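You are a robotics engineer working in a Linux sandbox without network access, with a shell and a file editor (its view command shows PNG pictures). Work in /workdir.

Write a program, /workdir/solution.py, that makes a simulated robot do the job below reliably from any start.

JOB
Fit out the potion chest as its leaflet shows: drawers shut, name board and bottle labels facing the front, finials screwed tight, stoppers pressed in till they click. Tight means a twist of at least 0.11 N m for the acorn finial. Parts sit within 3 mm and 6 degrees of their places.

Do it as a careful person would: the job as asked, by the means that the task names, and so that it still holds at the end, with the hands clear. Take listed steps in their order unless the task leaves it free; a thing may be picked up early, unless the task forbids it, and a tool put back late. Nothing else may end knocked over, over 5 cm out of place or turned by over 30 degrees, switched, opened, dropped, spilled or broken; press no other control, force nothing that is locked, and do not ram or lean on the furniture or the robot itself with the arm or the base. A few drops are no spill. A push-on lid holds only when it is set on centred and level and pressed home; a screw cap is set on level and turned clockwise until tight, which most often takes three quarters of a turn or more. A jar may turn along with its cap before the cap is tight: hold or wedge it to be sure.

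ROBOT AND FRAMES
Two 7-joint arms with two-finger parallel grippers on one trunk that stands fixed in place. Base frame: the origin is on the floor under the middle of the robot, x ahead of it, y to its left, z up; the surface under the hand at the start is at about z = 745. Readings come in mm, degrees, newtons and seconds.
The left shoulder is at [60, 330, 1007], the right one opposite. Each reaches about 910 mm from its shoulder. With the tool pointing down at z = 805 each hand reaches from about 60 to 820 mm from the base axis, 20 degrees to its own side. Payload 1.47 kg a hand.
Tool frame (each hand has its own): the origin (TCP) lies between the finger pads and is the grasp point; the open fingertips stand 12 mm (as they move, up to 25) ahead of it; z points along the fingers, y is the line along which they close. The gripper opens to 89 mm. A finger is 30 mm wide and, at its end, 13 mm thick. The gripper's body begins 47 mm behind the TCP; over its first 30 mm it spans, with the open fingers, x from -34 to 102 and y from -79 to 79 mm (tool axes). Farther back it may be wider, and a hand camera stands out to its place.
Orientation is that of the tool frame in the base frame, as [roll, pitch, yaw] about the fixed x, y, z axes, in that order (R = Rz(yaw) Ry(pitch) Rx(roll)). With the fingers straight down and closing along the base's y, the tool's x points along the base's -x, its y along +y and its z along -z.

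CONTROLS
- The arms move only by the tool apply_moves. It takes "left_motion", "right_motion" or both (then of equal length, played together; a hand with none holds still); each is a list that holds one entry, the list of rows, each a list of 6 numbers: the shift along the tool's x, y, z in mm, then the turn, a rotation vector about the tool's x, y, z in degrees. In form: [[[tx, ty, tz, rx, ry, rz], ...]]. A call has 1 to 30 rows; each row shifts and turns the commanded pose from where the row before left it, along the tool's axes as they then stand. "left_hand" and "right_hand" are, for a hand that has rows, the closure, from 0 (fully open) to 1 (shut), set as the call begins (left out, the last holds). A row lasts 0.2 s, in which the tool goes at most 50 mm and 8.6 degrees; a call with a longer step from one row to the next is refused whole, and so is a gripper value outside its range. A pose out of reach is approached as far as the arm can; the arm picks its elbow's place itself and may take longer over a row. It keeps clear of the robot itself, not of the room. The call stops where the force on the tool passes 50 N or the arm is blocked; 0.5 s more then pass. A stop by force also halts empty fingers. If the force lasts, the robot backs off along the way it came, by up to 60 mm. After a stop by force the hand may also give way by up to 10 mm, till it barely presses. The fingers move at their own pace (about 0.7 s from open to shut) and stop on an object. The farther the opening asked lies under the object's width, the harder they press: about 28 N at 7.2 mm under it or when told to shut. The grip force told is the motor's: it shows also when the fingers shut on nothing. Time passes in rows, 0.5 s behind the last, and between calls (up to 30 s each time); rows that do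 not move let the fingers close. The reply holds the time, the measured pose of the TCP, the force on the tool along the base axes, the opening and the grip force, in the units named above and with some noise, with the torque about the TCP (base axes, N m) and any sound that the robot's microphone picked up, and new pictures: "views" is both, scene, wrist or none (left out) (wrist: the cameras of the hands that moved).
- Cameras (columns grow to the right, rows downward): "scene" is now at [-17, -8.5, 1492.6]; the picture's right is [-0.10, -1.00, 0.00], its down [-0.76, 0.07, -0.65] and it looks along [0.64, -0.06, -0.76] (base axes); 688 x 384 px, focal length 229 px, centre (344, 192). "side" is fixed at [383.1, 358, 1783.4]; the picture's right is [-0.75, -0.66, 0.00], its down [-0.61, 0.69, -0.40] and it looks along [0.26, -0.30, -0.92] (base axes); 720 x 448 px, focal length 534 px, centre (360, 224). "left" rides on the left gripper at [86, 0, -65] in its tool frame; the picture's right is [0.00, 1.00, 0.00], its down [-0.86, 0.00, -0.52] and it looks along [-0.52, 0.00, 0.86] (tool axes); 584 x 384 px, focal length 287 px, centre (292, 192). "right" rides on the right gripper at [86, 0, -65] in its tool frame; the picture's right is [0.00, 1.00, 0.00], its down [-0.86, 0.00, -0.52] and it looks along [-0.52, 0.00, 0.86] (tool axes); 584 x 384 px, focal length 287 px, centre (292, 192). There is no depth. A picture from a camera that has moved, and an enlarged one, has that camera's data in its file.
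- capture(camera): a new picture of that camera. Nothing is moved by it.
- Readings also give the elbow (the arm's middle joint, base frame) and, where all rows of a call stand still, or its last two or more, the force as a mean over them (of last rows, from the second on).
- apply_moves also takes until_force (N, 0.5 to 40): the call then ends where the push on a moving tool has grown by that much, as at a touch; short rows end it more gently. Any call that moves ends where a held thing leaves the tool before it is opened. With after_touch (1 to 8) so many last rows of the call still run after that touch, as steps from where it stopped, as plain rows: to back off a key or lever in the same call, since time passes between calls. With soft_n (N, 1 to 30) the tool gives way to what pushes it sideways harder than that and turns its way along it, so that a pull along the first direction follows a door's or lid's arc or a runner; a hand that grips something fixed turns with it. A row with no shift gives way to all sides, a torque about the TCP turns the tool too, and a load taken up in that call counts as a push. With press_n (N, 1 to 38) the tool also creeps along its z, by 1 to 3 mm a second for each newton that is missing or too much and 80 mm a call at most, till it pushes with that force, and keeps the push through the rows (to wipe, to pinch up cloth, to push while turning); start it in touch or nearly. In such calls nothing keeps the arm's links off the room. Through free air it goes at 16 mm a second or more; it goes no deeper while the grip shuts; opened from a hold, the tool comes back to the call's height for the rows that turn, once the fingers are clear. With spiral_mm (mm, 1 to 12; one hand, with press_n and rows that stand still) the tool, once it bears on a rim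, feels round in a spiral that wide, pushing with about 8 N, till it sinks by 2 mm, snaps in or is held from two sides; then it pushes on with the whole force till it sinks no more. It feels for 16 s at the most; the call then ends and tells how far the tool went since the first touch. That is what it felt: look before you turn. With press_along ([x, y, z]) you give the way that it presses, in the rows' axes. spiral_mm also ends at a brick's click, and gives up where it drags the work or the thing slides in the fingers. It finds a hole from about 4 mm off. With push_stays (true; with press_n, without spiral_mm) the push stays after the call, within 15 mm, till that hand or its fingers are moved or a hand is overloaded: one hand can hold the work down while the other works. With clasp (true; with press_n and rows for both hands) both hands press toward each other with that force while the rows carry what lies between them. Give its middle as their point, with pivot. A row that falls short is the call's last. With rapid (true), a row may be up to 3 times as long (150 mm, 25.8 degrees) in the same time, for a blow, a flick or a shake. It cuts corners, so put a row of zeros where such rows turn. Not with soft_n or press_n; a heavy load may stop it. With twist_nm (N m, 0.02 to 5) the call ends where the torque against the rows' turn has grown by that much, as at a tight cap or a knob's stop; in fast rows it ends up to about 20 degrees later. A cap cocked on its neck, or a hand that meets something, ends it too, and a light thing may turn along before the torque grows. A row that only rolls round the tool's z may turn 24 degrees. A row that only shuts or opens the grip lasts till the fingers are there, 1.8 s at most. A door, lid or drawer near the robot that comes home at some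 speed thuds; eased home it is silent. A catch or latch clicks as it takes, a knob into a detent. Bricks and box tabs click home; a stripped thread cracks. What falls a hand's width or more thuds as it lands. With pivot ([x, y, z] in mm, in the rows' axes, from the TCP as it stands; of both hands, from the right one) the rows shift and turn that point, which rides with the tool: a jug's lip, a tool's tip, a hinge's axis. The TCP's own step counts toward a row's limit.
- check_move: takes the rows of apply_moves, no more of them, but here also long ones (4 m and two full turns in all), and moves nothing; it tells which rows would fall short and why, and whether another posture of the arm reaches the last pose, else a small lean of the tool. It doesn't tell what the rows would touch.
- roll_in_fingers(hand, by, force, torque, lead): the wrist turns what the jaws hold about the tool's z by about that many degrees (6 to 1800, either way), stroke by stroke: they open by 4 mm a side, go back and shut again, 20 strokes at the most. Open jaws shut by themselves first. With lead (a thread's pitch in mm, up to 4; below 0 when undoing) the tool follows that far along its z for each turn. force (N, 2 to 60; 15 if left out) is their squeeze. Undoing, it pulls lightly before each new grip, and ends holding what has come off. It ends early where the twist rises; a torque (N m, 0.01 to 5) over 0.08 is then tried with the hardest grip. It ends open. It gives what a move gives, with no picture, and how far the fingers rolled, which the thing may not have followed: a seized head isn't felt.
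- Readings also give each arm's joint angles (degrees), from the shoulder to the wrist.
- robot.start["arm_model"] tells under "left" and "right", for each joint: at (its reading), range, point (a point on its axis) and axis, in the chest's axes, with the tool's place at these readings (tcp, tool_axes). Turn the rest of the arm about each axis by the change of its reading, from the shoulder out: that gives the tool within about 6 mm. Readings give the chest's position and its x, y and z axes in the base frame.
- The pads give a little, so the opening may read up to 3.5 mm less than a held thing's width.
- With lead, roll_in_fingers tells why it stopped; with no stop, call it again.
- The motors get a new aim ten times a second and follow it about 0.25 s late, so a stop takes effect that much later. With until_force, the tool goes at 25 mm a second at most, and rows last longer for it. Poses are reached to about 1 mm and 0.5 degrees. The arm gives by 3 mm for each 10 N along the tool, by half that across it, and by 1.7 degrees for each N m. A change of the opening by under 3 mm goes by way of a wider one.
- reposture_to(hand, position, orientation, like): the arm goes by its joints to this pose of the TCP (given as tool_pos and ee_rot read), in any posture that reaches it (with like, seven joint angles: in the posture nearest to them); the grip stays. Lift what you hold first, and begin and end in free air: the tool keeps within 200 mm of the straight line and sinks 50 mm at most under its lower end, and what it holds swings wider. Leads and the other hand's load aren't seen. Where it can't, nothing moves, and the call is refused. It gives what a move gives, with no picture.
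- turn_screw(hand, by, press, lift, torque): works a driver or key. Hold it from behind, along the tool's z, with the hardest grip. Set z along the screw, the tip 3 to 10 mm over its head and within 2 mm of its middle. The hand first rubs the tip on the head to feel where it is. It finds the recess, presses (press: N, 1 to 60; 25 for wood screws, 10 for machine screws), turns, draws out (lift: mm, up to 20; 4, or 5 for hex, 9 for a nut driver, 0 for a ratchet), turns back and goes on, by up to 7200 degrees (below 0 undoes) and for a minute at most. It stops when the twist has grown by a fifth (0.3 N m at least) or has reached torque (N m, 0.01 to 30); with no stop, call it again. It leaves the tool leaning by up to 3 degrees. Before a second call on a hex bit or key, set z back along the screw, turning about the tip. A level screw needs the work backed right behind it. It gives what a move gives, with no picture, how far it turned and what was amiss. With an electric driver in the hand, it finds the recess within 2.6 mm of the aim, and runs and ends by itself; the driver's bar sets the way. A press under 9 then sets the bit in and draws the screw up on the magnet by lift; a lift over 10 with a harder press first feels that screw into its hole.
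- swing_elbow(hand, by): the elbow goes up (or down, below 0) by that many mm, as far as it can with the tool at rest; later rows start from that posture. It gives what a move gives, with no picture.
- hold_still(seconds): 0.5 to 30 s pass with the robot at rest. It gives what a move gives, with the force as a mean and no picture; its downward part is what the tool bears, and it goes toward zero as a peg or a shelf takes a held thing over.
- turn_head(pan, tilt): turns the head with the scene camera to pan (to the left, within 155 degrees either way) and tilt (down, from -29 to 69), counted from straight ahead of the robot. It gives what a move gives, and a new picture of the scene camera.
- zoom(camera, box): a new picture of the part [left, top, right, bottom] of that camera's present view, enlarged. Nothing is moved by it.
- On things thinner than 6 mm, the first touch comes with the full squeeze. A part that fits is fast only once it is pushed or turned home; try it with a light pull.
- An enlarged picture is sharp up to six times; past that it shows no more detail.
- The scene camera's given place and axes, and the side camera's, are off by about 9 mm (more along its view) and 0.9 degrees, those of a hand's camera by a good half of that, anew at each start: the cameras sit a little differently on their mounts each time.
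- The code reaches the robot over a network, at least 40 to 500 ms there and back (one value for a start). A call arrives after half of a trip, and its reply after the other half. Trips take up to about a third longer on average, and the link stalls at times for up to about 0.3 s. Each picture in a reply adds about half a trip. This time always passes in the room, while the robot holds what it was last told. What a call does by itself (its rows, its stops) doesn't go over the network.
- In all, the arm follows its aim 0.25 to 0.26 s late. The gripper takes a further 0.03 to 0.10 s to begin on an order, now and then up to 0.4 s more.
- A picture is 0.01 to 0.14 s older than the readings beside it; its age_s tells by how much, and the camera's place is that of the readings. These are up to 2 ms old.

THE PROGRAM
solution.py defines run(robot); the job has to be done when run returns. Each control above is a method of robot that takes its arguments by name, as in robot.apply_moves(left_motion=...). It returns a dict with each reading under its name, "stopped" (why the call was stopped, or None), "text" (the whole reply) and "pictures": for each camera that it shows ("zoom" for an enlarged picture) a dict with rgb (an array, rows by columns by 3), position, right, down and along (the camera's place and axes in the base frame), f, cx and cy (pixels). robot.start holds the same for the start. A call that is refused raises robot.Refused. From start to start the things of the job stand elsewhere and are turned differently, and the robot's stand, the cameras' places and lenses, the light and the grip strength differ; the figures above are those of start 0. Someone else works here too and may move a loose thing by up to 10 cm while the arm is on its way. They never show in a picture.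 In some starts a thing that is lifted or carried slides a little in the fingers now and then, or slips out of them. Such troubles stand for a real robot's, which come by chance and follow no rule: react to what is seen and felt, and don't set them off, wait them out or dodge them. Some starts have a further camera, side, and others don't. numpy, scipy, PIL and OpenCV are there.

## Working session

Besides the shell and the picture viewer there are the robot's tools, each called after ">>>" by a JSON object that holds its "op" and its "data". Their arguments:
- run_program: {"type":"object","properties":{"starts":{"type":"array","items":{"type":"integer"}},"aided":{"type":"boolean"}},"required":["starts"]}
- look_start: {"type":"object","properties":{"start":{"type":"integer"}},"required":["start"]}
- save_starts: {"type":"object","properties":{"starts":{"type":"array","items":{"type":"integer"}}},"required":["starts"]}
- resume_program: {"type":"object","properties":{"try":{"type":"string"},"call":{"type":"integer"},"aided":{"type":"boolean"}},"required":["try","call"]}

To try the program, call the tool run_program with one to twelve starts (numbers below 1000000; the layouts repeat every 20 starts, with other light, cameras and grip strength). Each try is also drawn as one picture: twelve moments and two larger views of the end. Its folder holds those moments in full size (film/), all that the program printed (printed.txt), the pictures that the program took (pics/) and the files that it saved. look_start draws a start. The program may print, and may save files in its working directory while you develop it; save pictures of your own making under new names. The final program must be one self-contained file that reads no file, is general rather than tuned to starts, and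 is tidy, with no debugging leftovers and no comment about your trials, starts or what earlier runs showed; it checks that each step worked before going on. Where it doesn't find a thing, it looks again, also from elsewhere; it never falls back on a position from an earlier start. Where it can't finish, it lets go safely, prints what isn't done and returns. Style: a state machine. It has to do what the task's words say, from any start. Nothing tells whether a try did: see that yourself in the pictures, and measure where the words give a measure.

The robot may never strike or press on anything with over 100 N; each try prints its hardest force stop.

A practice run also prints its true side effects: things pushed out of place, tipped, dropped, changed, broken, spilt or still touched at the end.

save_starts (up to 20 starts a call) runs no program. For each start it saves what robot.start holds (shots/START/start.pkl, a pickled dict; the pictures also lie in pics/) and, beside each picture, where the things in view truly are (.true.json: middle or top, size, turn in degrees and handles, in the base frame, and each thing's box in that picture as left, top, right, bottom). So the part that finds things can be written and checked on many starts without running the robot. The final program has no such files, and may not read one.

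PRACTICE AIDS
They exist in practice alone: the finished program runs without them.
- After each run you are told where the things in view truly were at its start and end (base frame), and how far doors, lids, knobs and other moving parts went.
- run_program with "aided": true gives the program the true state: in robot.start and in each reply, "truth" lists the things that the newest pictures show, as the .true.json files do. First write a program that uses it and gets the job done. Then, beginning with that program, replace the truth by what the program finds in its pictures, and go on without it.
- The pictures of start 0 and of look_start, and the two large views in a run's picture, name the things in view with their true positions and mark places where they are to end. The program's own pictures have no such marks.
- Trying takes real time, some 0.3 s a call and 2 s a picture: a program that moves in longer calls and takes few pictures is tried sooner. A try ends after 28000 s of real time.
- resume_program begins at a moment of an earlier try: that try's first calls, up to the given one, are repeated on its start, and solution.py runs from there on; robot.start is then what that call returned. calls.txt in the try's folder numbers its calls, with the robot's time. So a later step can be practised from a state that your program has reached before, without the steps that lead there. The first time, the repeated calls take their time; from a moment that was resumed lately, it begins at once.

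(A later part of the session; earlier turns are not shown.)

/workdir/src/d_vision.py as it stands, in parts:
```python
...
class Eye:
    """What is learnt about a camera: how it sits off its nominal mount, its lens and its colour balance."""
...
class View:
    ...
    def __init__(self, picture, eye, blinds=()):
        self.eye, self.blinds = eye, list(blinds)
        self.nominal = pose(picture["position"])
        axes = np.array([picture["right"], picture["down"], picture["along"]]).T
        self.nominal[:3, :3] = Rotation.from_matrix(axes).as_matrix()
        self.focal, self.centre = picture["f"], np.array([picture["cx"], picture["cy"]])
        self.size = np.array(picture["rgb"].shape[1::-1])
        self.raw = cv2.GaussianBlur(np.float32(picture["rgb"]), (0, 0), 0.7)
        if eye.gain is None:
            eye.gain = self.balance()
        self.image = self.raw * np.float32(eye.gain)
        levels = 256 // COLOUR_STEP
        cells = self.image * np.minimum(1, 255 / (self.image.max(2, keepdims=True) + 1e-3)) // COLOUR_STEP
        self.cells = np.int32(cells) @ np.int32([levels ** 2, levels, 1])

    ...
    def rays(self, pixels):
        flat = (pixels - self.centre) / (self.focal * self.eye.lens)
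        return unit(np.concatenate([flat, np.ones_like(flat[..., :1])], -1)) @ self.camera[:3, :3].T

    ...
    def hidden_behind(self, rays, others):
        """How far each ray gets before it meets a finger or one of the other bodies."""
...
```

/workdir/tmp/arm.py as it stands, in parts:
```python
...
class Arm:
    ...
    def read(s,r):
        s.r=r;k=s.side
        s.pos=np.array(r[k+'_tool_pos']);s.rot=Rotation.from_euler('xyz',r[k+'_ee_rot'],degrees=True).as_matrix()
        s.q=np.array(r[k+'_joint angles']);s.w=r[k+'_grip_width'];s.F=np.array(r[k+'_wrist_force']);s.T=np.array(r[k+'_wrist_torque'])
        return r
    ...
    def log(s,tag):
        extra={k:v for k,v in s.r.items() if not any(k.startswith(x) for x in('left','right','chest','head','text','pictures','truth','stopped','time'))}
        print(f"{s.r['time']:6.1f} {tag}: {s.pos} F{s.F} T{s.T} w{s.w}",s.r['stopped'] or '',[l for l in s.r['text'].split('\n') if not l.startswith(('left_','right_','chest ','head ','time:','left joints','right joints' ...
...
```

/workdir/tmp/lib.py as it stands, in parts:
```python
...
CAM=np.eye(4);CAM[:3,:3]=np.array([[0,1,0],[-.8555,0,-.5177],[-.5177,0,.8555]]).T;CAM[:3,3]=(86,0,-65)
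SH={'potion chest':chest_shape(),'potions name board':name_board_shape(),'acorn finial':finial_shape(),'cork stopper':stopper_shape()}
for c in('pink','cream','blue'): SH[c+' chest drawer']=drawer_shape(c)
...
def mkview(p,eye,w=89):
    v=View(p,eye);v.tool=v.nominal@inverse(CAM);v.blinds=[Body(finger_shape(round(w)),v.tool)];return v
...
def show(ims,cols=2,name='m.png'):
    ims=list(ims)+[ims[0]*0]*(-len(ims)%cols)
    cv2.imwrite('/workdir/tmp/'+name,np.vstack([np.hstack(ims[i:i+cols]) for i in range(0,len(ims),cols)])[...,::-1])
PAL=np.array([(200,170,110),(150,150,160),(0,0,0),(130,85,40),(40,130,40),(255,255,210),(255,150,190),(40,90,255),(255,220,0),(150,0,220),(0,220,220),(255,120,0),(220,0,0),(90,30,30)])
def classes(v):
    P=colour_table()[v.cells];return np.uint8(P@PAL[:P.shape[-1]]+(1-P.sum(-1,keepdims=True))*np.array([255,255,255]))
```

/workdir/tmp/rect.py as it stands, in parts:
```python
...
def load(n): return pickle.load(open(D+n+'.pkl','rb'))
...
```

View /workdir/tmp/m.png

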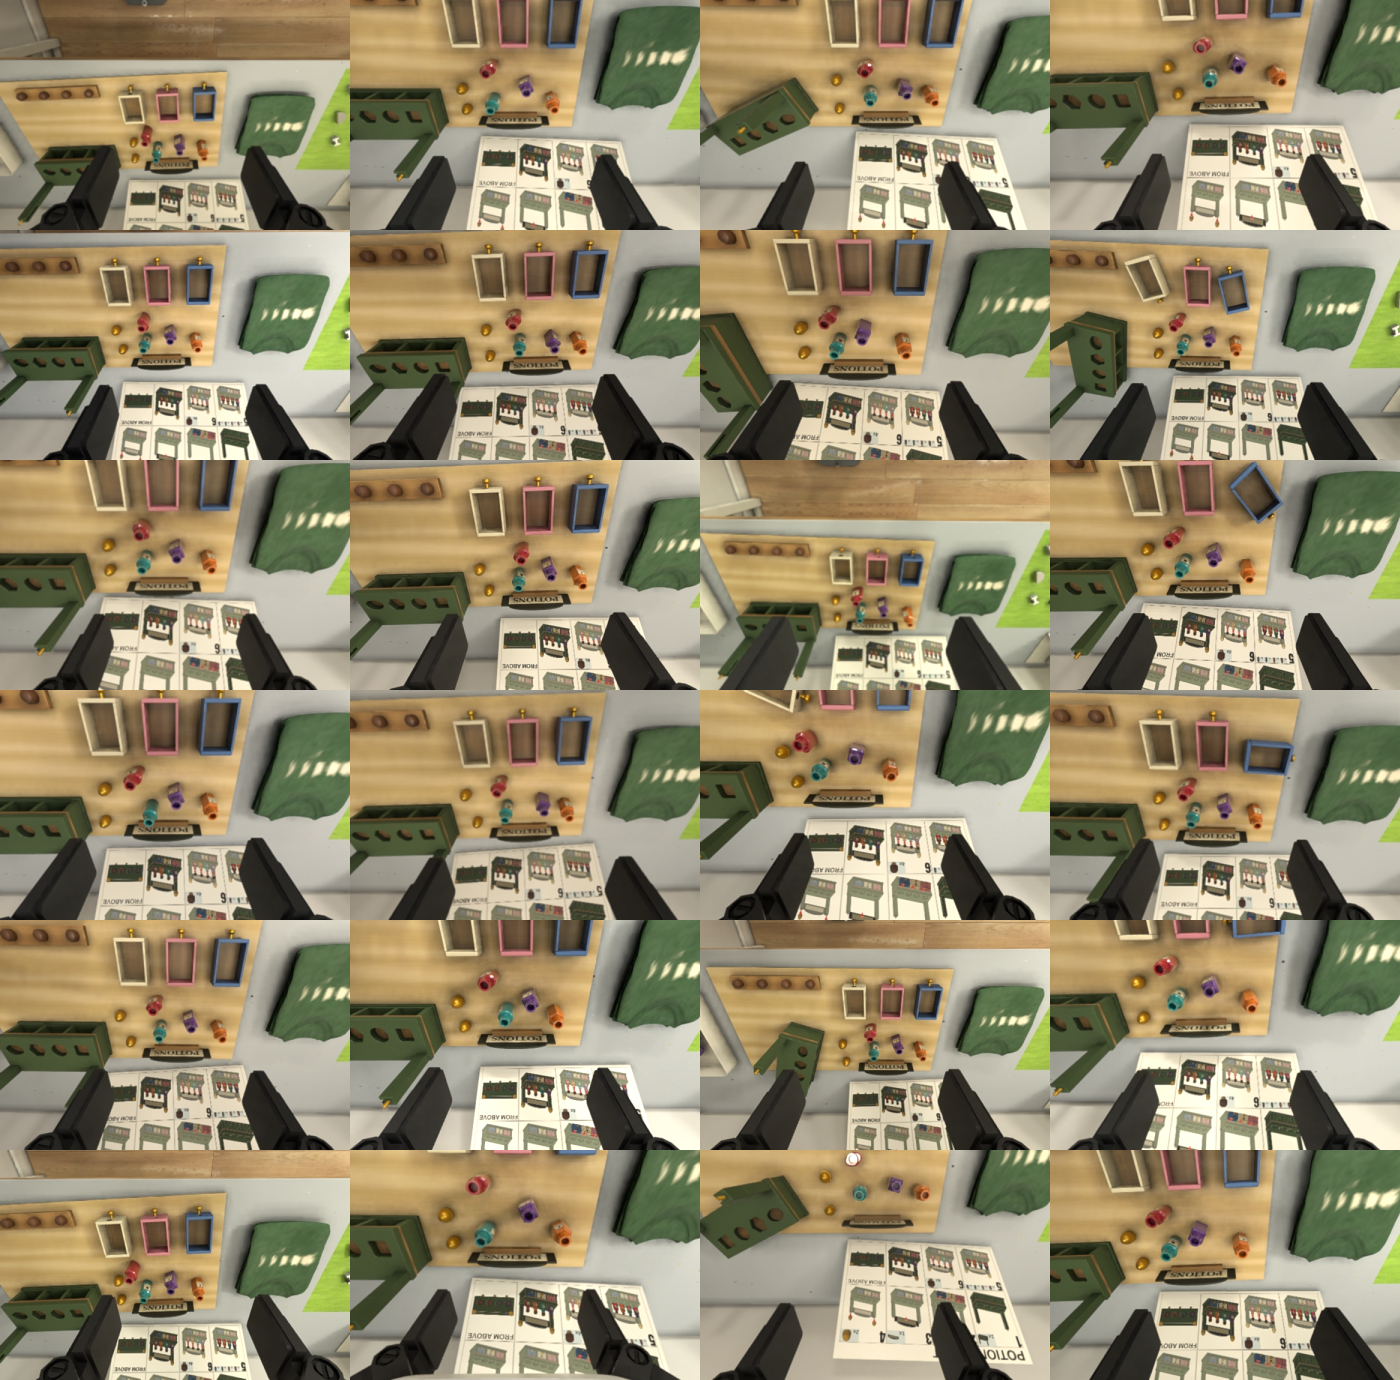

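```bash
cd /workdir/tmp; python -c "import matplotlib" ; cat > t3.py <<'E'
from lib import *
D=pickle.load(open('pix.pkl','rb'));names=list(COLOURS)
ims=[]
for mode in range(2):
    im=np.full((750,750,3),255,np.uint8)
    for (c,n),px in D.items():
        if c=='black' and 'name' not in n: continue
        if c=='wood' and 'chest'==n[-5:]: continue
        px=px[np.random.permutation(len(px))[:1500 if len(px)>5000 else 300]]
        L=np.log(px+4);a=L[:,0]-L[:,1];b=L[:,1]-L[:,2];v=np.log(px.max(1)+4)
        X,Y=((a+.8)*340,(b+.8)*300) if mode==0 else ((a+.2)*800,(5.7-v)*280)
        for x,y in zip(X,Y): cv2.circle(im,(int(x),int(y)),1,tuple(int(t) for t in (PAL[names.index(c)] if c!='cream' else (0,255,0))),-1)
    ims.append(im)
show(ims)
E
python t3.py
```

```text
Traceback (most recent call last):
  File "<string>", line 1, in <module>
    import matplotlib
ModuleNotFoundError: No module named 'matplotlib'
```

View /workdir/tmp/m.png

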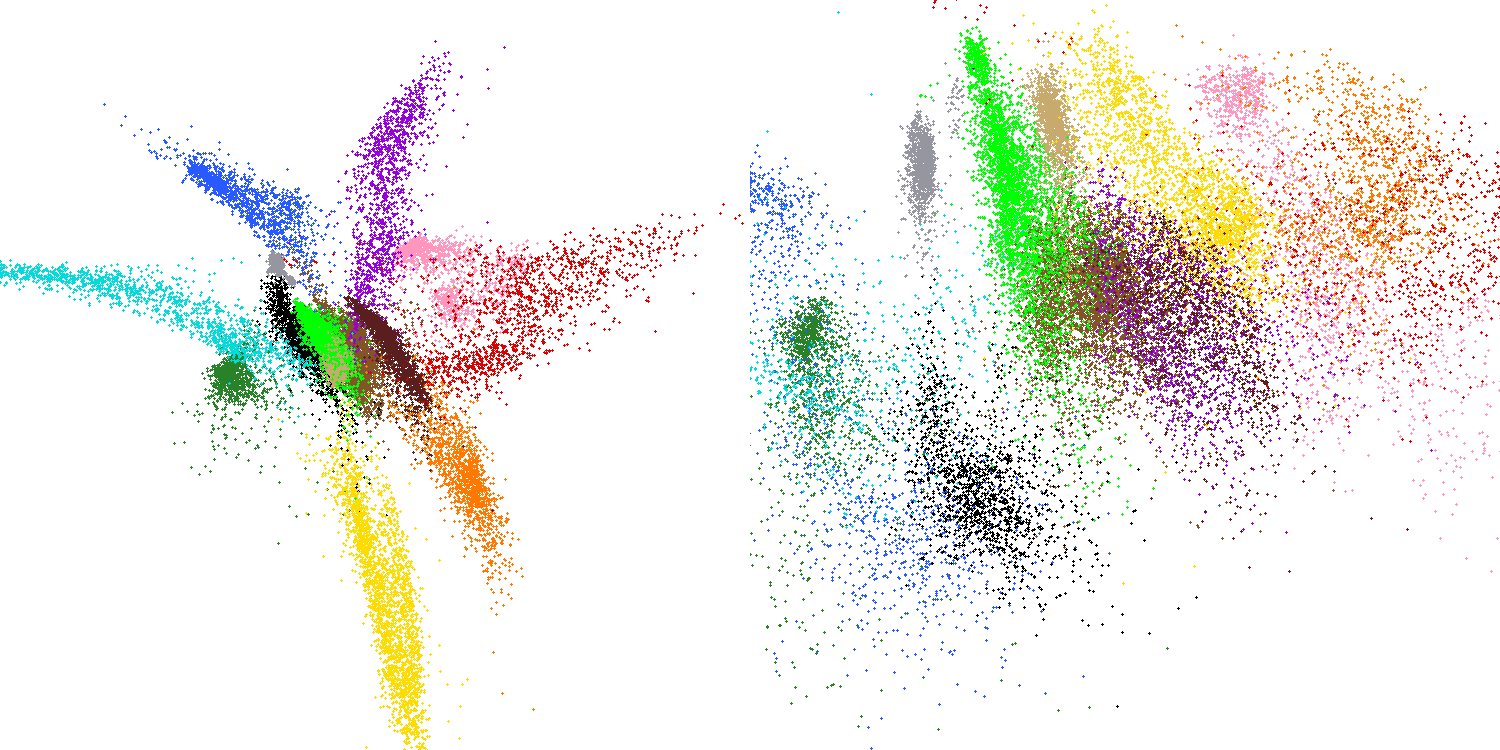

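```bash
cd /workdir; cat > src/b_colours.py <<'E'


# ------------------------------------------------------------------- colours

# Each material's shades, as hue, saturation and log brightness, each followed by its
# spread, in a picture that is balanced so that the project board shows as BOARD_RGB.
BOARD_RGB = np.array([190.0, 158.0, 104.0])
COLOURS = {
}
COLOUR_INDEX = {name: index for index, name in enumerate(COLOURS)}
COLOUR_STEP = 3
COLOUR_LEVELS = 256 // COLOUR_STEP + 1


def hue_saturation_brightness(rgb):
    hsv = cv2.cvtColor(np.float32(rgb).reshape(1, -1, 3), cv2.COLOR_RGB2HSV)[0]
    return hsv[:, 0], hsv[:, 1], np.log((hsv[:, 2] + 1) / BOARD_RGB[0])


@lru_cache(maxsize=None)
def colour_table():
    """For each cell of the RGB cube, the probability of each material."""
    cells = (np.indices((COLOUR_LEVELS,) * 3).reshape(3, -1).T + 0.5) * COLOUR_STEP
    hue, saturation, brightness = hue_saturation_brightness(cells)
    grain = np.float32(1.5 / cells.max(1))
    table = np.zeros((len(cells), len(COLOURS)), np.float32)
    for column, shades in zip(table.T, COLOURS.values()):
        for mean_h, spread_h, mean_s, spread_s, mean_b, spread_b in shades:
            spread_h = np.minimum(np.hypot(spread_h, 50 * grain / (saturation + 0.02)), 130)
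            spread_s = np.hypot(spread_s, grain)
            distance = ((wrap(hue - mean_h) / spread_h) ** 2 + ((saturation - mean_s) / spread_s) ** 2
                        + ((brightness - mean_b) / spread_b) ** 2)
            column += (1 + distance / 8) ** -5.5 / (spread_h * spread_s * spread_b * len(shades))
    return table / (table.sum(1, keepdims=True) + 1e-4)
E
cat > tmp/fitcol.py <<'E'
import numpy as np,pickle,cv2,re,glob,sys
np.random.seed(0)
wrap=lambda a:(a+180)%360-180
D={}
for f in glob.glob('/workdir/tmp/pix*.pkl'):
    for k,x in pickle.load(open(f,'rb')).items(): D[k+(f,)]=x
K=dict(board=(38,2),grey=(45,2),black=(42,2),wood=(33,2),green=(80,2),cream=(40,3),pink=(5,3),blue=(218,4),gold=(38,2),purple=(320,4),teal=(130,4),orange=(25,2),red=(10,3),cork=(25,2))
out=[]
for c,(h0,k) in K.items():
    parts=[x[np.random.permutation(len(x))[:8000]] for kk,x in D.items() if kk[0]==c and not(c=='black' and 'name' not in kk[1]) and not(c=='wood' and kk[1]=='potion chest')]
    px=np.vstack(parts);hsv=cv2.cvtColor(np.float32(px).reshape(1,-1,3),cv2.COLOR_RGB2HSV)[0]
    X=np.c_[h0+wrap(hsv[:,0]-h0),hsv[:,1],np.log((hsv[:,2]+1)/190)];g=1.5/px.max(1).clip(5);N=np.c_[50*g/(hsv[:,1]+.02),g,0*g]
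    best=None
    for trial in range(6):
        M=X[np.random.choice(len(X),k)];S=np.tile(X.std(0),(k,1))
        for it in range(40):
            V=S[:,None]**2+N[None]**2;d=((X[None]-M[:,None])**2/V).sum(-1);p=(1+d/8)**-5.5/np.sqrt(V.prod(-1));r=p/(p.sum(0)+1e-4);w=r*11/(8+d)
            M=(w[...,None]/V*X).sum(1)/(w[...,None]/V).sum(1)
            S=np.sqrt(np.maximum(S**2*((w[...,None]*(X[None]-M[:,None])**2/V).sum(1)/r.sum(1)[:,None]),np.array([1.3,.025,.12])**2))
        ll=np.log(p.sum(0)+1e-4).mean()
        if best is None or ll>best[0]: best=(ll,M,S)
    _,M,S=best;S=S*1.15;o=np.argsort(-M[:,2])
    rows=[f"({M[i,0]%360:.0f}, {S[i,0]:.1f}, {M[i,1]:.2f}, {S[i,1]:.2f}, {M[i,2]:.2f}, {S[i,2]:.2f})" for i in o]
    pad=' '*(len(c)+9)
    out.append(f'    "{c}": ['+(',\n'+pad).join(', '.join(rows[i:i+2]) for i in range(0,k,2))+'],')
f='/workdir/src/b_colours.py';s=open(f).read()
s=re.sub(r'COLOURS = \{\n.*?\}\n','COLOURS = {\n'+'\n'.join(out)+'\n}\n',s,count=1,flags=re.S);open(f,'w').write(s);print('\n'.join(out))
E
python tmp/fitcol.py
python - <<'E'
s=open('/workdir/src/d_vision.py').read()
s=s.replace("        levels = 256 // COLOUR_STEP\n","").replace("np.int32([levels ** 2, levels, 1])","np.int32([COLOUR_LEVELS ** 2, COLOUR_LEVELS, 1])")
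open('/workdir/src/d_vision.py','w').write(s)
E
cd tmp; cat > t4.py <<'E'
from lib import *
import glob
ims=[]
t=time.time();colour_table();print(time.time()-t)
for s in (2,22): 
    st=pickle.load(open(f'/workdir/shots/{s}/start.pkl','rb'));v=mkview(st['pictures']['left'],Eye());ims+=[np.uint8(v.image.clip(0,255)),classes(v)]
print(sorted(glob.glob('/workdir/runs/009_start8/*.pkl')+glob.glob('/workdir/runs/008_start8/*.pkl')))
eye=Eye()
for n in('009_start8/b0','009_start8/b3','009_start8/c3'):
    p=pickle.load(open(f'/workdir/runs/{n}.pkl','rb'));v=mkview(p,eye,p['w']);a=np.uint8(v.image.clip(0,255))
    H,W=a.shape[:2];pix=np.stack(np.meshgrid(np.arange(W)+.5,np.arange(H)+.5),-1).reshape(-1,2)
    m=np.uint8(np.isfinite(v.hidden_behind(v.rays(pix),[])).reshape(H,W));a[(cv2.dilate(m,np.ones((3,3)))-m)>0]=(255,0,0)
    ims+=[a,classes(v)]
show(ims[:8],2)
E
python t4.py
```

```text
    "board": [(38, 1.5, 0.45, 0.03, 0.03, 0.14), (38, 1.5, 0.47, 0.03, -0.07, 0.16)],
    "grey": [(47, 1.5, 0.10, 0.03, -0.16, 0.14), (50, 3.2, 0.09, 0.03, -0.16, 0.14)],
    "black": [(50, 1.5, 0.28, 0.06, -1.23, 0.20), (43, 1.5, 0.42, 0.07, -1.42, 0.19)],
    "wood": [(33, 1.5, 0.43, 0.06, -0.58, 0.16), (32, 3.0, 0.50, 0.05, -0.71, 0.22)],
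    "green": [(80, 1.5, 0.37, 0.03, -0.81, 0.14), (74, 7.9, 0.41, 0.03, -1.20, 0.32)],
    "cream": [(41, 1.5, 0.30, 0.03, 0.06, 0.17), (39, 1.8, 0.36, 0.03, -0.26, 0.15),
              (37, 1.7, 0.44, 0.04, -0.56, 0.24)],
    "pink": [(3, 2.0, 0.36, 0.03, 0.08, 0.14), (5, 2.8, 0.44, 0.03, -0.41, 0.19),
             (11, 4.0, 0.56, 0.04, -0.84, 0.24)],
    "blue": [(214, 1.5, 0.33, 0.05, -0.30, 0.14), (217, 1.5, 0.28, 0.10, -1.10, 0.45),
             (248, 26.2, 0.11, 0.03, -1.53, 0.22), (13, 16.7, 0.15, 0.09, -1.56, 0.33)],
    "gold": [(40, 1.6, 0.71, 0.07, 0.01, 0.20), (37, 1.6, 0.84, 0.06, -0.38, 0.16)],
    "purple": [(330, 26.3, 0.28, 0.03, -0.53, 0.17), (296, 7.8, 0.36, 0.05, -0.70, 0.19),
               (21, 6.5, 0.40, 0.05, -0.71, 0.31), (342, 23.9, 0.32, 0.03, -0.90, 0.14)],
    "teal": [(167, 2.6, 0.51, 0.06, -0.53, 0.16), (156, 5.7, 0.38, 0.05, -0.59, 0.22),
             (113, 23.3, 0.26, 0.03, -0.78, 0.22), (71, 14.6, 0.33, 0.04, -0.97, 0.21)],
    "orange": [(25, 1.5, 0.74, 0.07, -0.08, 0.18), (25, 1.5, 0.77, 0.05, -0.39, 0.15)],
    "red": [(4, 3.3, 0.64, 0.07, -0.25, 0.16), (15, 7.2, 0.61, 0.04, -0.32, 0.16),
            (16, 5.0, 0.67, 0.03, -0.63, 0.17)],
    "cork": [(25, 1.5, 0.47, 0.06, -0.60, 0.16), (26, 1.5, 0.59, 0.06, -0.88, 0.22)],
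2.972543239593506
['/workdir/runs/008_start8/d0.pkl', '/workdir/runs/008_start8/d1.pkl', '/workdir/runs/008_start8/d2.pkl', '/workdir/runs/008_start8/d3.pkl', '/workdir/runs/008_start8/d4.pkl', '/workdir/runs/008_start8/d5.pkl', '/workdir/runs/008_start8/d6.pkl', '/workdir/runs/008_start8/n0.pkl', '/workdir/runs/008_start8/n1.pkl', '/workdir/runs/008_start8/n2.pkl', '/workdir/runs/008_start8/n3.pkl', '/workdir/runs/008_start8/n4.pkl', '/workdir/runs/009_start8/b0.pkl', '/workdir/runs/009_start8/b1.pkl', '/workdir/runs/009_start8/b2.pkl', '/workdir/runs/009_start8/b3.pkl', '/workdir/runs/009_start8/b4.pkl', '/workdir/runs/009_start8/c0.pkl', '/workdir/runs/009_start8/c1.pkl', '/workdir/runs/009_start8/c2.pkl', '/workdir/runs/009_start8/c2z.pkl', '/workdir/runs/009_start8/c3.pkl', '/workdir/runs/009_start8/c4.pkl', '/workdir/runs/009_start8/c5.pkl', '/workdir/runs/009_start8/f0.pkl', '/workdir/runs/009_start8/f1.pkl', '/workdir/runs/009_start8/f2.pkl', '/workdir/runs/009_start8/f3.pkl', '/workdir/runs/009_start8/f4.pkl', '/workdir/runs/009_start8/f50.pkl', '/workdir/runs/009_start8/f51.pkl', '/workdir/runs/009_start8/f52.pkl']
```

View /workdir/tmp/m.png

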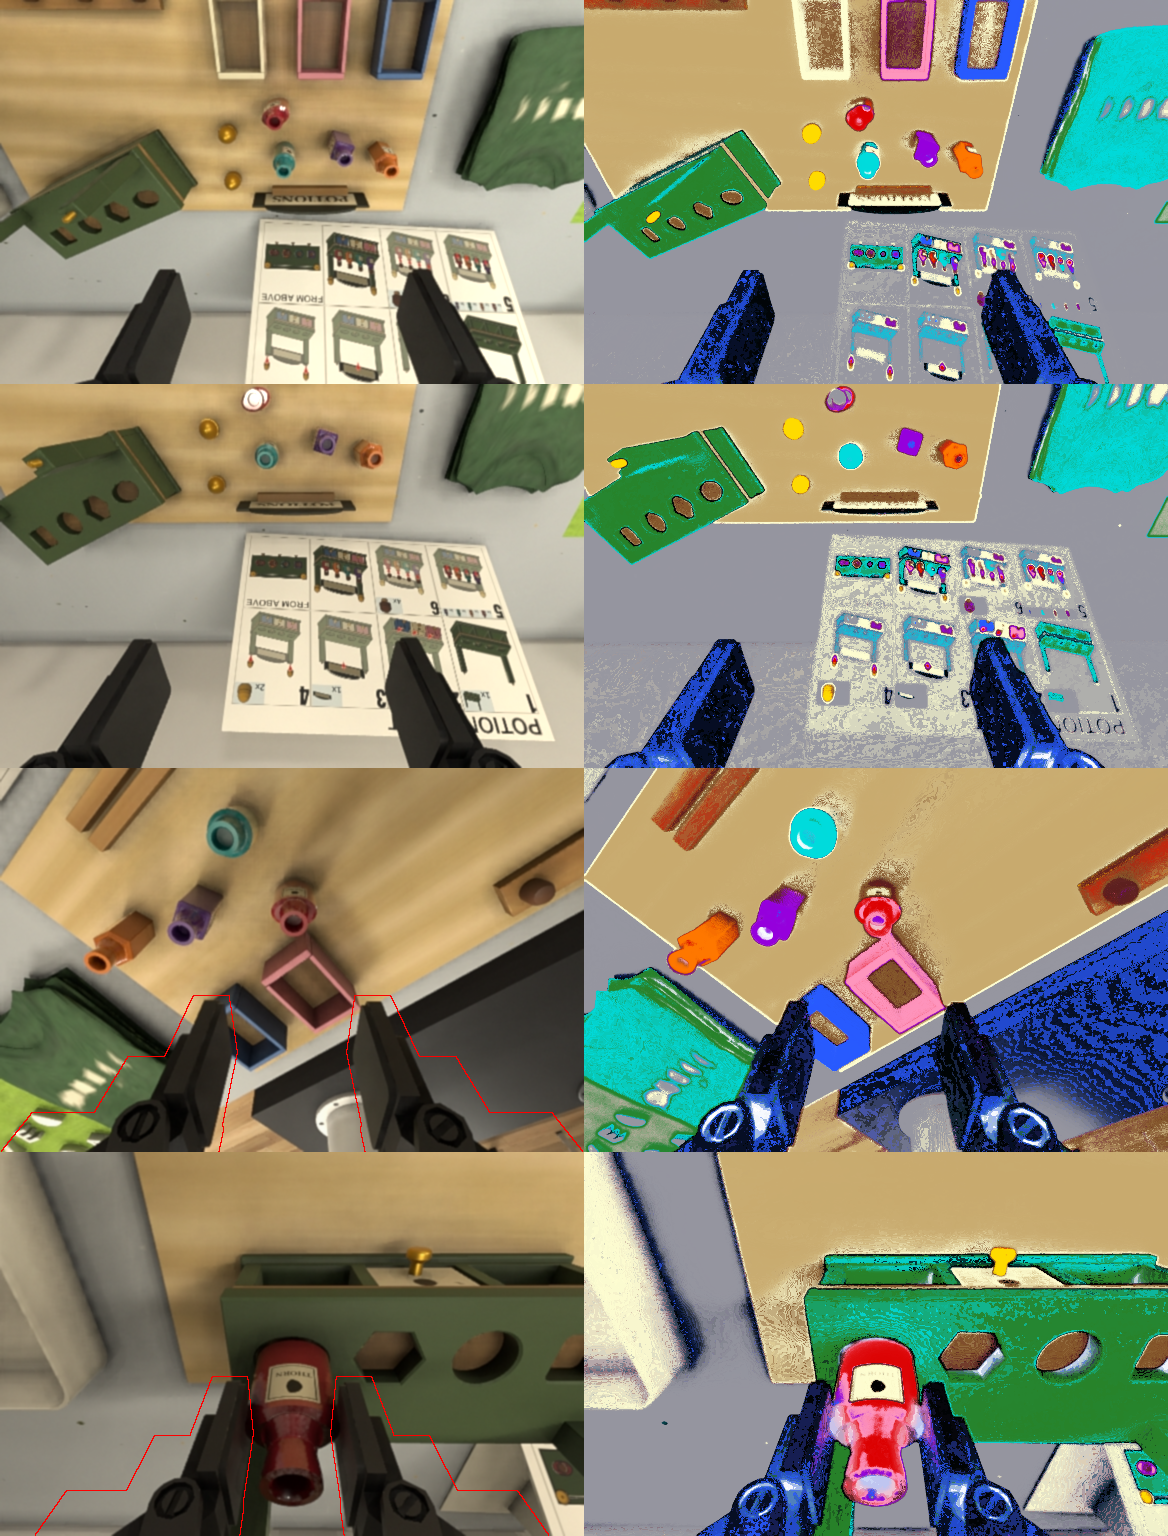

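```bash
cd /workdir; df -h . | tail -1; ls runs/009_start8 | head -50; ls runs/009_start8/pics | head -8; cat runs/009_start8/pics/$(ls runs/009_start8/pics | grep json | head -1); head -20 runs/009_start8/calls.txt; python - <<'E'
import json
t=json.load(open('/workdir/shots/0/pics/000_side.true.json'))
for x in t['things']: print(x)
E
cat runs/008_start8/printed.txt | cut -c1-220; cat runs/007_start2/printed.txt | cut -c1-200 | tail -20
```

```text
/dev/vda        252G  1.9G   80G   3% /
b0.pkl
b0.png
b1.pkl
b1.png
b2.pkl
b2.png
b3.pkl
b3.png
b4.pkl
b4.png
c0.pkl
c0.png
c1.pkl
c1.png
c2.pkl
c2.png
c2z.pkl
c2z.png
c3.pkl
c3.png
c4.pkl
c4.png
c5.pkl
c5.png
calls.txt
f0.pkl
f0.png
f1.pkl
f1.png
f2.pkl
f2.png
f3.pkl
f3.png
f4.pkl
f4.png
f50.pkl
f50.png
f51.pkl
f51.png
f52.pkl
f52.png
film
film.png
pics
printed.txt
solution.py
095_side.json
095_side.png
096_scene.json
096_scene.png
101_right.json
101_right.png
104_right.json
104_right.png
{"position": [100.2, 167.7, 1795.3], "right": [-0.2886, -0.9575, 0.0], "down": [-0.8907, 0.2685, -0.3668], "along": [0.3512, -0.1058, -0.9303], "f": 615.4, "cx": 360.0, "cy": 224.0, "age_s": 0.07}1 6.1 s reposture_to
2 8.3 s reposture_to
3 8.4 s capture
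4 8.5 s capture
5 11.0 s reposture_to
6 12.0 s apply_moves
7 12.0 s capture
8 13.4 s apply_moves
9 15.3 s apply_moves
10 15.4 s capture
11 16.9 s apply_moves
12 16.9 s capture
13 19.3 s apply_moves
14 20.2 s apply_moves
15 21.0 s apply_moves
16 21.7 s apply_moves
17 22.5 s apply_moves
18 23.2 s apply_moves
19 23.3 s capture
20 24.8 s apply_moves
{'name': 'potion chest', 'centre': [683.0, -133.0, 854.0], 'size': [220.0, 100.0, 201.0], 'yaw': -87.0, 'tilt': 0, 'foot_top_z': [754.0, 955.0], 'box': [348, 72, 449, 220]}
{'name': 'pink chest drawer', 'centre': [469.0, 152.0, 773.0], 'size': [56.0, 101.0, 38.0], 'yaw': -87.0, 'tilt': 0, 'foot_top_z': [754.0, 792.0], 'box': [362, 304, 416, 358]}
{'name': 'cream chest drawer', 'centre': [473.0, 57.0, 773.0], 'size': [56.0, 101.0, 38.0], 'yaw': -87.0, 'tilt': 0, 'foot_top_z': [754.0, 792.0], 'box': [391, 266, 446, 319]}
{'name': 'blue chest drawer', 'centre': [464.0, 247.0, 773.0], 'size': [56.0, 101.0, 38.0], 'yaw': -87.0, 'tilt': 0, 'foot_top_z': [754.0, 792.0], 'box': [330, 344, 386, 400]}
{'name': 'potions name board', 'centre': [701.0, 158.0, 783.0], 'size': [179.0, 5.0, 58.0], 'yaw': -87.0, 'tilt': 0, 'foot_top_z': [754.0, 812.0], 'box': [266, 222, 328, 296]}
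{'name': 'purple potion bottle', 'centre': [600.0, 183.0, 789.0], 'size': [27.0, 27.0, 70.0], 'yaw': -62.0, 'tilt': 0, 'foot_top_z': [754.0, 824.0], 'box': [319, 288, 337, 311]}
{'name': 'teal potion bottle', 'centre': [628.0, 115.0, 789.0], 'size': [31.0, 31.0, 70.0], 'yaw': -117.0, 'tilt': 0, 'foot_top_z': [754.0, 824.0], 'box': [333, 252, 349, 276]}
{'name': 'orange potion bottle', 'centre': [621.0, 255.0, 789.0], 'size': [34.0, 30.0, 70.0], 'yaw': -102.0, 'tilt': 0, 'foot_top_z': [754.0, 824.0], 'box': [285, 309, 304, 332]}
{'name': 'red potion bottle', 'centre': [567.0, 88.0, 789.0], 'size': [36.0, 24.0, 70.0], 'yaw': 34.0, 'tilt': 0, 'foot_top_z': [754.0, 824.0], 'box': [364, 262, 383, 284]}
{'name': 'acorn finial', 'centre': [609.0, 41.0, 770.0], 'size': [26.0, 26.0, 33.0], 'yaw': 110.0, 'tilt': 0, 'foot_top_z': [754.0, 787.0], 'box': [366, 239, 379, 254]}
{'name': 'acorn finial', 'centre': [677.0, 37.0, 770.0], 'size': [26.0, 26.0, 33.0], 'yaw': 93.0, 'tilt': 0, 'foot_top_z': [754.0, 787.0], 'box': [342, 218, 355, 232]}
{'name': 'cork stopper', 'centre': [441.0, -55.0, 770.0], 'size': [21.0, 21.0, 27.0], 'yaw': 93.0, 'tilt': 0, 'foot_top_z': [757.0, 783.0], 'box': [463, 257, 474, 269]}
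{'name': 'cork stopper', 'centre': [444.0, -115.0, 770.0], 'size': [21.0, 21.0, 27.0], 'yaw': 93.0, 'tilt': 0, 'foot_top_z': [757.0, 783.0], 'box': [479, 235, 491, 247]}
{'name': 'cork stopper', 'centre': [447.0, -175.0, 770.0], 'size': [21.0, 21.0, 27.0], 'yaw': 93.0, 'tilt': 0, 'foot_top_z': [757.0, 783.0], 'box': [495, 214, 506, 225]}
{'name': 'cork stopper', 'centre': [450.0, -234.0, 770.0], 'size': [21.0, 21.0, 27.0], 'yaw': 93.0, 'tilt': 0, 'foot_top_z': [757.0, 783.0], 'box': [510, 193, 521, 204]}
{'name': 'chest project board', 'centre': [574.0, 2.0, 755.0], 'size': [620.0, 340.0, 21.0], 'yaw': -87.0, 'tilt': 0, 'foot_top_z': [745.0, 766.0], 'box': [233, 106, 546, 429]}
   6.1 goto: [ 299.7  519.7 1100.1] F[ 0.5 -0.2 -0.1] T[ 0.02  0.   -0.03] w88.8  
      like [-38.41 -32.85   0.   124.89  -0.    87.96 141.59] got [-37.7 -33.1  -0.5 125.1  -0.3  87.8 141.9]
   8.3 goto: [ 299.8 -450.4 1099.7] F[ 0.8  0.  -0.6] T[-0.02 -0.03  0.  ] w88.8  
      like [ -26.54  -40.21    0.    129.41    0.     90.81 -176.54] got [ -20.3  -40.2   -4.   129.4   -2.7   90.9 -173.3]
  10.9 goto: [296.3 120.5 879.9] F[-0.4  0.4 -0.8] T[ 0.    0.01 -0.03] w88.8  
      like [  62.27   12.93    0.    115.76    0.     51.31 -117.73] got [  62.8   13.2   -0.5  115.4   -0.2   51.7 -117.6]
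  11.9 move: [296.4 120.1 880.1] F[ 0.7  0.3 -0.3] T[0.01 0.01 0.03] w68.2  
  13.2 move: [296.7 120.4 790.3] F[-0.6 -0.1 -0.1] T[0.01 0.   0.01] w68.2  
  15.0 move: [296.6 119.9 789.8] F[0.3 0.3 0.6] T[ 0.03 -0.01  0.01] w55.9  
  16.6 move: [296.5 120.2 850.3] F[ 0.9 -0.8  0.1] T[ 0.   -0.03 -0.01] w55.9  
  18.9 move: [397.8 -80.  848.7] F[ 0.1 -0.8  1. ] T[ 0.02 -0.03  0.02] w55.9  
  22.9 fine4: [398.5 -80.1 808.3] F[ 0.2 -0.4 -0.4] T[ 0.01 -0.01  0.02] w55.9  
  24.5 move: [404.  -80.4 807.3] F[ 0.7  0.3 -2.4] T[0.03 0.13 0.02] w55.9  
  25.9 move: [410.3 -79.8 806.9] F[-0.1  0.7  0.1] T[ 0.    0.03 -0.01] w55.9  
  27.6 move: [430.  -80.3 807.2] F[-0.6 -0.4 -1.8] T[0.07 0.08 0.02] w55.9  
  29.8 move: [456.2 -80.  806.9] F[ 0.2 -0.6 -2.6] T[ 0.07  0.04 -0.02] w55.9  
  31.4 move: [456.2 -80.  806.9] F[-0.2  0.3 -0.1] T[ 0.02  0.02 -0.03] w63.9  
  32.4 move: [454.9 -80.2 866.6] F[-0.3 -0.2 -0.5] T[-0.02 -0.01 -0.01] w63.9  
  33.9 move: [455.4 -79.9 867.1] F[ 0.3 -0.5 -0.3] T[ 0.02  0.01 -0.02] w0.0  
   truth potion chest [([520.0, -80.0, 854.0], -90.0, 0)]
   truth cream [([479.0, -80.0, 789.0], -90.0, 0)]
  35.2 move: [403.9 -80.  858.2] F[-1.1 -0.8  0.2] T[ 0.01 -0.02 -0.01] w0.0  
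  36.2 move: [404.5 -79.5 798.3] F[-0.7  0.7  0.9] T[ 0.01  0.   -0.02] w0.0  
  38.6 move: [439.2 -80.1 798.3] F[-0.3  0.4  0.1] T[ 0.    0.03 -0.05] w0.0  
  39.7 move: [441.  -79.8 798. ] F[ 0.3 -0.3  0.6] T[-0.03 -0.03  0.01] w0.0  
  40.9 move: [443.1 -79.9 798.3] F[ 0.  -0.5 -1.1] T[0.   0.   0.01] w0.0  
  42.1 move: [444.9 -79.6 798.1] F[-0.8 -0.1 -0.3] T[ 0.01 -0.01  0.02] w0.0  
  43.2 move: [446.3 -79.7 798.2] F[-2.1  0.3  0. ] T[-0.02  0.05  0.04] w0.0  
  44.4 move: [446.4 -79.6 798.1] F[-4.2 -0.3  1.7] T[ 0.03  0.04 -0.02] w0.0  
  45.1 move: [434.  -79.9 798.2] F[ 0.1 -0.5 -0.5] T[ 0.01 -0.02 -0.01] w0.0  
  46.5 move: [433.8 -80.4 899.2] F[-0.3  0.   0.6] T[ 0.04  0.03 -0.02] w0.0  
  47.9 move: [434.1 -80.1 898.6] F[-0.4  0.4  0.1] T[-0.01  0.02  0.  ] w88.9  
   truth potion chest [([520.0, -80.0, 854.0], -90.0, 0)]
   truth cream [([512.0, -80.0, 789.0], -90.0, 0)]
  50.3 goto: [ 299.7 -450.7 1099.9] F[ 0.8 -0.2 -1.5] T[-0.02  0.03 -0.03] w88.9  
      like [ -26.54  -40.21    0.    129.41    0.     90.81 -176.54] got [ -20.2  -40.4   -4.1  129.4   -2.6   90.8 -173.4]
  52.8 goto: [551.8 210.8 901.9] F[ 0.6 -0.1  0.8] T[0.02 0.01 0.  ] w88.8  
      like [ 13.68  10.83   0.   114.66  -0.    54.51 103.68] got [ 10.9  10.8   2.8 114.8  -0.5  54.4 103.9]
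  54.8 move: [551.8 210.2 902.6] F[0.7 1.2 0.5] T[-0.01  0.01  0.01] w29.7  
  56.2 move: [551.7 210.  813.4] F[-0.5 -1.2 -0.3] T[0.   0.02 0.02] w29.7  
  57.9 move: [551.3 210.2 813. ] F[ 0.2  0.3 -0.6] T[-0.01 -0.02  0.01] w4.9  
  59.3 move: [551.1 210.2 842.8] F[ 0.  -0.3  0.4] T[ 0.02  0.02 -0.02] w4.9  
  61.2 move: [ 512.1  209.9 1029.3] F[-0.4  0.7 -0.3] T[-0.04  0.01 -0.06] w4.9  
  64.2 move: [ 558.4  -80.1 1028.8] F[ 0.6 -0.7 -0.2] T[ 0.02 -0.02  0.  ] w4.9  
[ 33.6  39.7  11.4  50.9  -7.2  89.9 132.4]
  73.5 fine11: [ 559.2  -80.3 1003.9] F[-0.7  0.5 -0.7] T[ 0.01 -0.02 -0.03] w4.9  
  74.8 move: [ 558.4  -80.7 1000.3] F[-0.8  0.1 -0.5] T[ 0.    0.02 -0.02] w4.9  
  76.0 move: [558.1 -80.7 996. ] F[ 0.7 -1.  -0.7] T[0.   0.01 0.01] w4.9  
  78.2 move: [558.1 -80.5 966.8] F[ 0.3 -0.1 -0.9] T[-0.01  0.    0.02] w4.9  
  79.3 move: [558.2 -80.8 962.1] F[-0.1 -0.1 -0.4] T[0.04 0.02 0.01] w4.9  
  80.5 move: [558.4 -80.5 961. ] F[-0.8  1.3  3.3] T[ 0.02  0.01 -0.01] w4.9  
  82.2 move: [558.3 -80.6 958.9] F[-0.7  1.   0.6] T[ 0.04 -0.01  0.  ] w29.8  
  83.2 move: [ 559.   -79.9 1017.7] F[-0.1 -0.8 -0.8] T[-0.03  0.01 -0.03] w29.8  
  85.4 goto: [ 299.3  520.  1100. ] F[-0.7 -0.4  0. ] T[ 0.    0.03 -0.02] w29.8  
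      like [-38.41 -32.85   0.   124.89  -0.    87.96 141.59] got [-38.6 -33.    0.2 125.    0.   87.9 141.5]
   truth potion chest [([520.0, -80.0, 854.0], -90.0, 0)]
   truth name [([558.0, -81.0, 931.0], -90.0, 0)]
[  12.6   10.3  -10.1  113.1    2.4   57.  -139.3]
   truth potion chest [([516.0, -212.0, 854.0], 140.0, 0)]
  25.3 move: [ 592.4 -275.2  915.7] F[-0.5 -0.3 -1.2] T[-0.05 -0.01 -0.06] w17.9  
[  11.5   15.3   -6.2  106.3    2.    58.7 -161.1]
   truth potion chest [([508.0, -214.0, 854.0], 165.0, 0)]
  27.5 move: [ 601.7 -232.4  915.9] F[-3.4  0.3  4. ] T[ 0.07  0.32 -0.22] w17.9  
[  -9.1   19.2   21.9  102.4   -8.2   60.1 -175. ]
   truth potion chest [([500.0, -213.0, 854.0], -169.0, 0)]
  29.8 move: [ 593.  -189.4  915.9] F[-1.8 -1.2  0.6] T[-0.1   0.02 -0.17] w17.9  
[ -40.9   38.8   70.4  100.2  -38.9   69.7 -175.6]
   truth potion chest [([492.0, -215.0, 854.0], -145.0, 0)]
  32.1 move: [ 568.8 -153.4  916. ] F[-0.1 -2.5 -0.5] T[ 0.06  0.08 -0.25] w17.9  
[ -36.4   91.2  113.8   99.4  -87.4  113.6 -174.7]
   truth potion chest [([485.0, -215.0, 854.0], -122.0, 0)]
  33.1 move: [ 568.5 -152.9  916. ] F[ 0.1 -3.2 -0.3] T[ 0.04  0.05 -0.15] w17.9  
[ -36.3   91.1  113.7   99.4  -87.3  113.5 -174.9]
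   truth potion chest [([485.0, -215.0, 854.0], -122.0, 0)]
  35.0 move: [ 568.5 -152.   916.2] F[-0.5  0.3  0.1] T[0.01 0.   0.  ] w39.5  
  36.2 move: [ 568.6 -153.7  972.2] F[0.2 0.5 0.2] T[-0.01  0.03  0.02] w39.5  
   truth potion chest [([485.0, -215.0, 854.0], -122.0, 0)]
```

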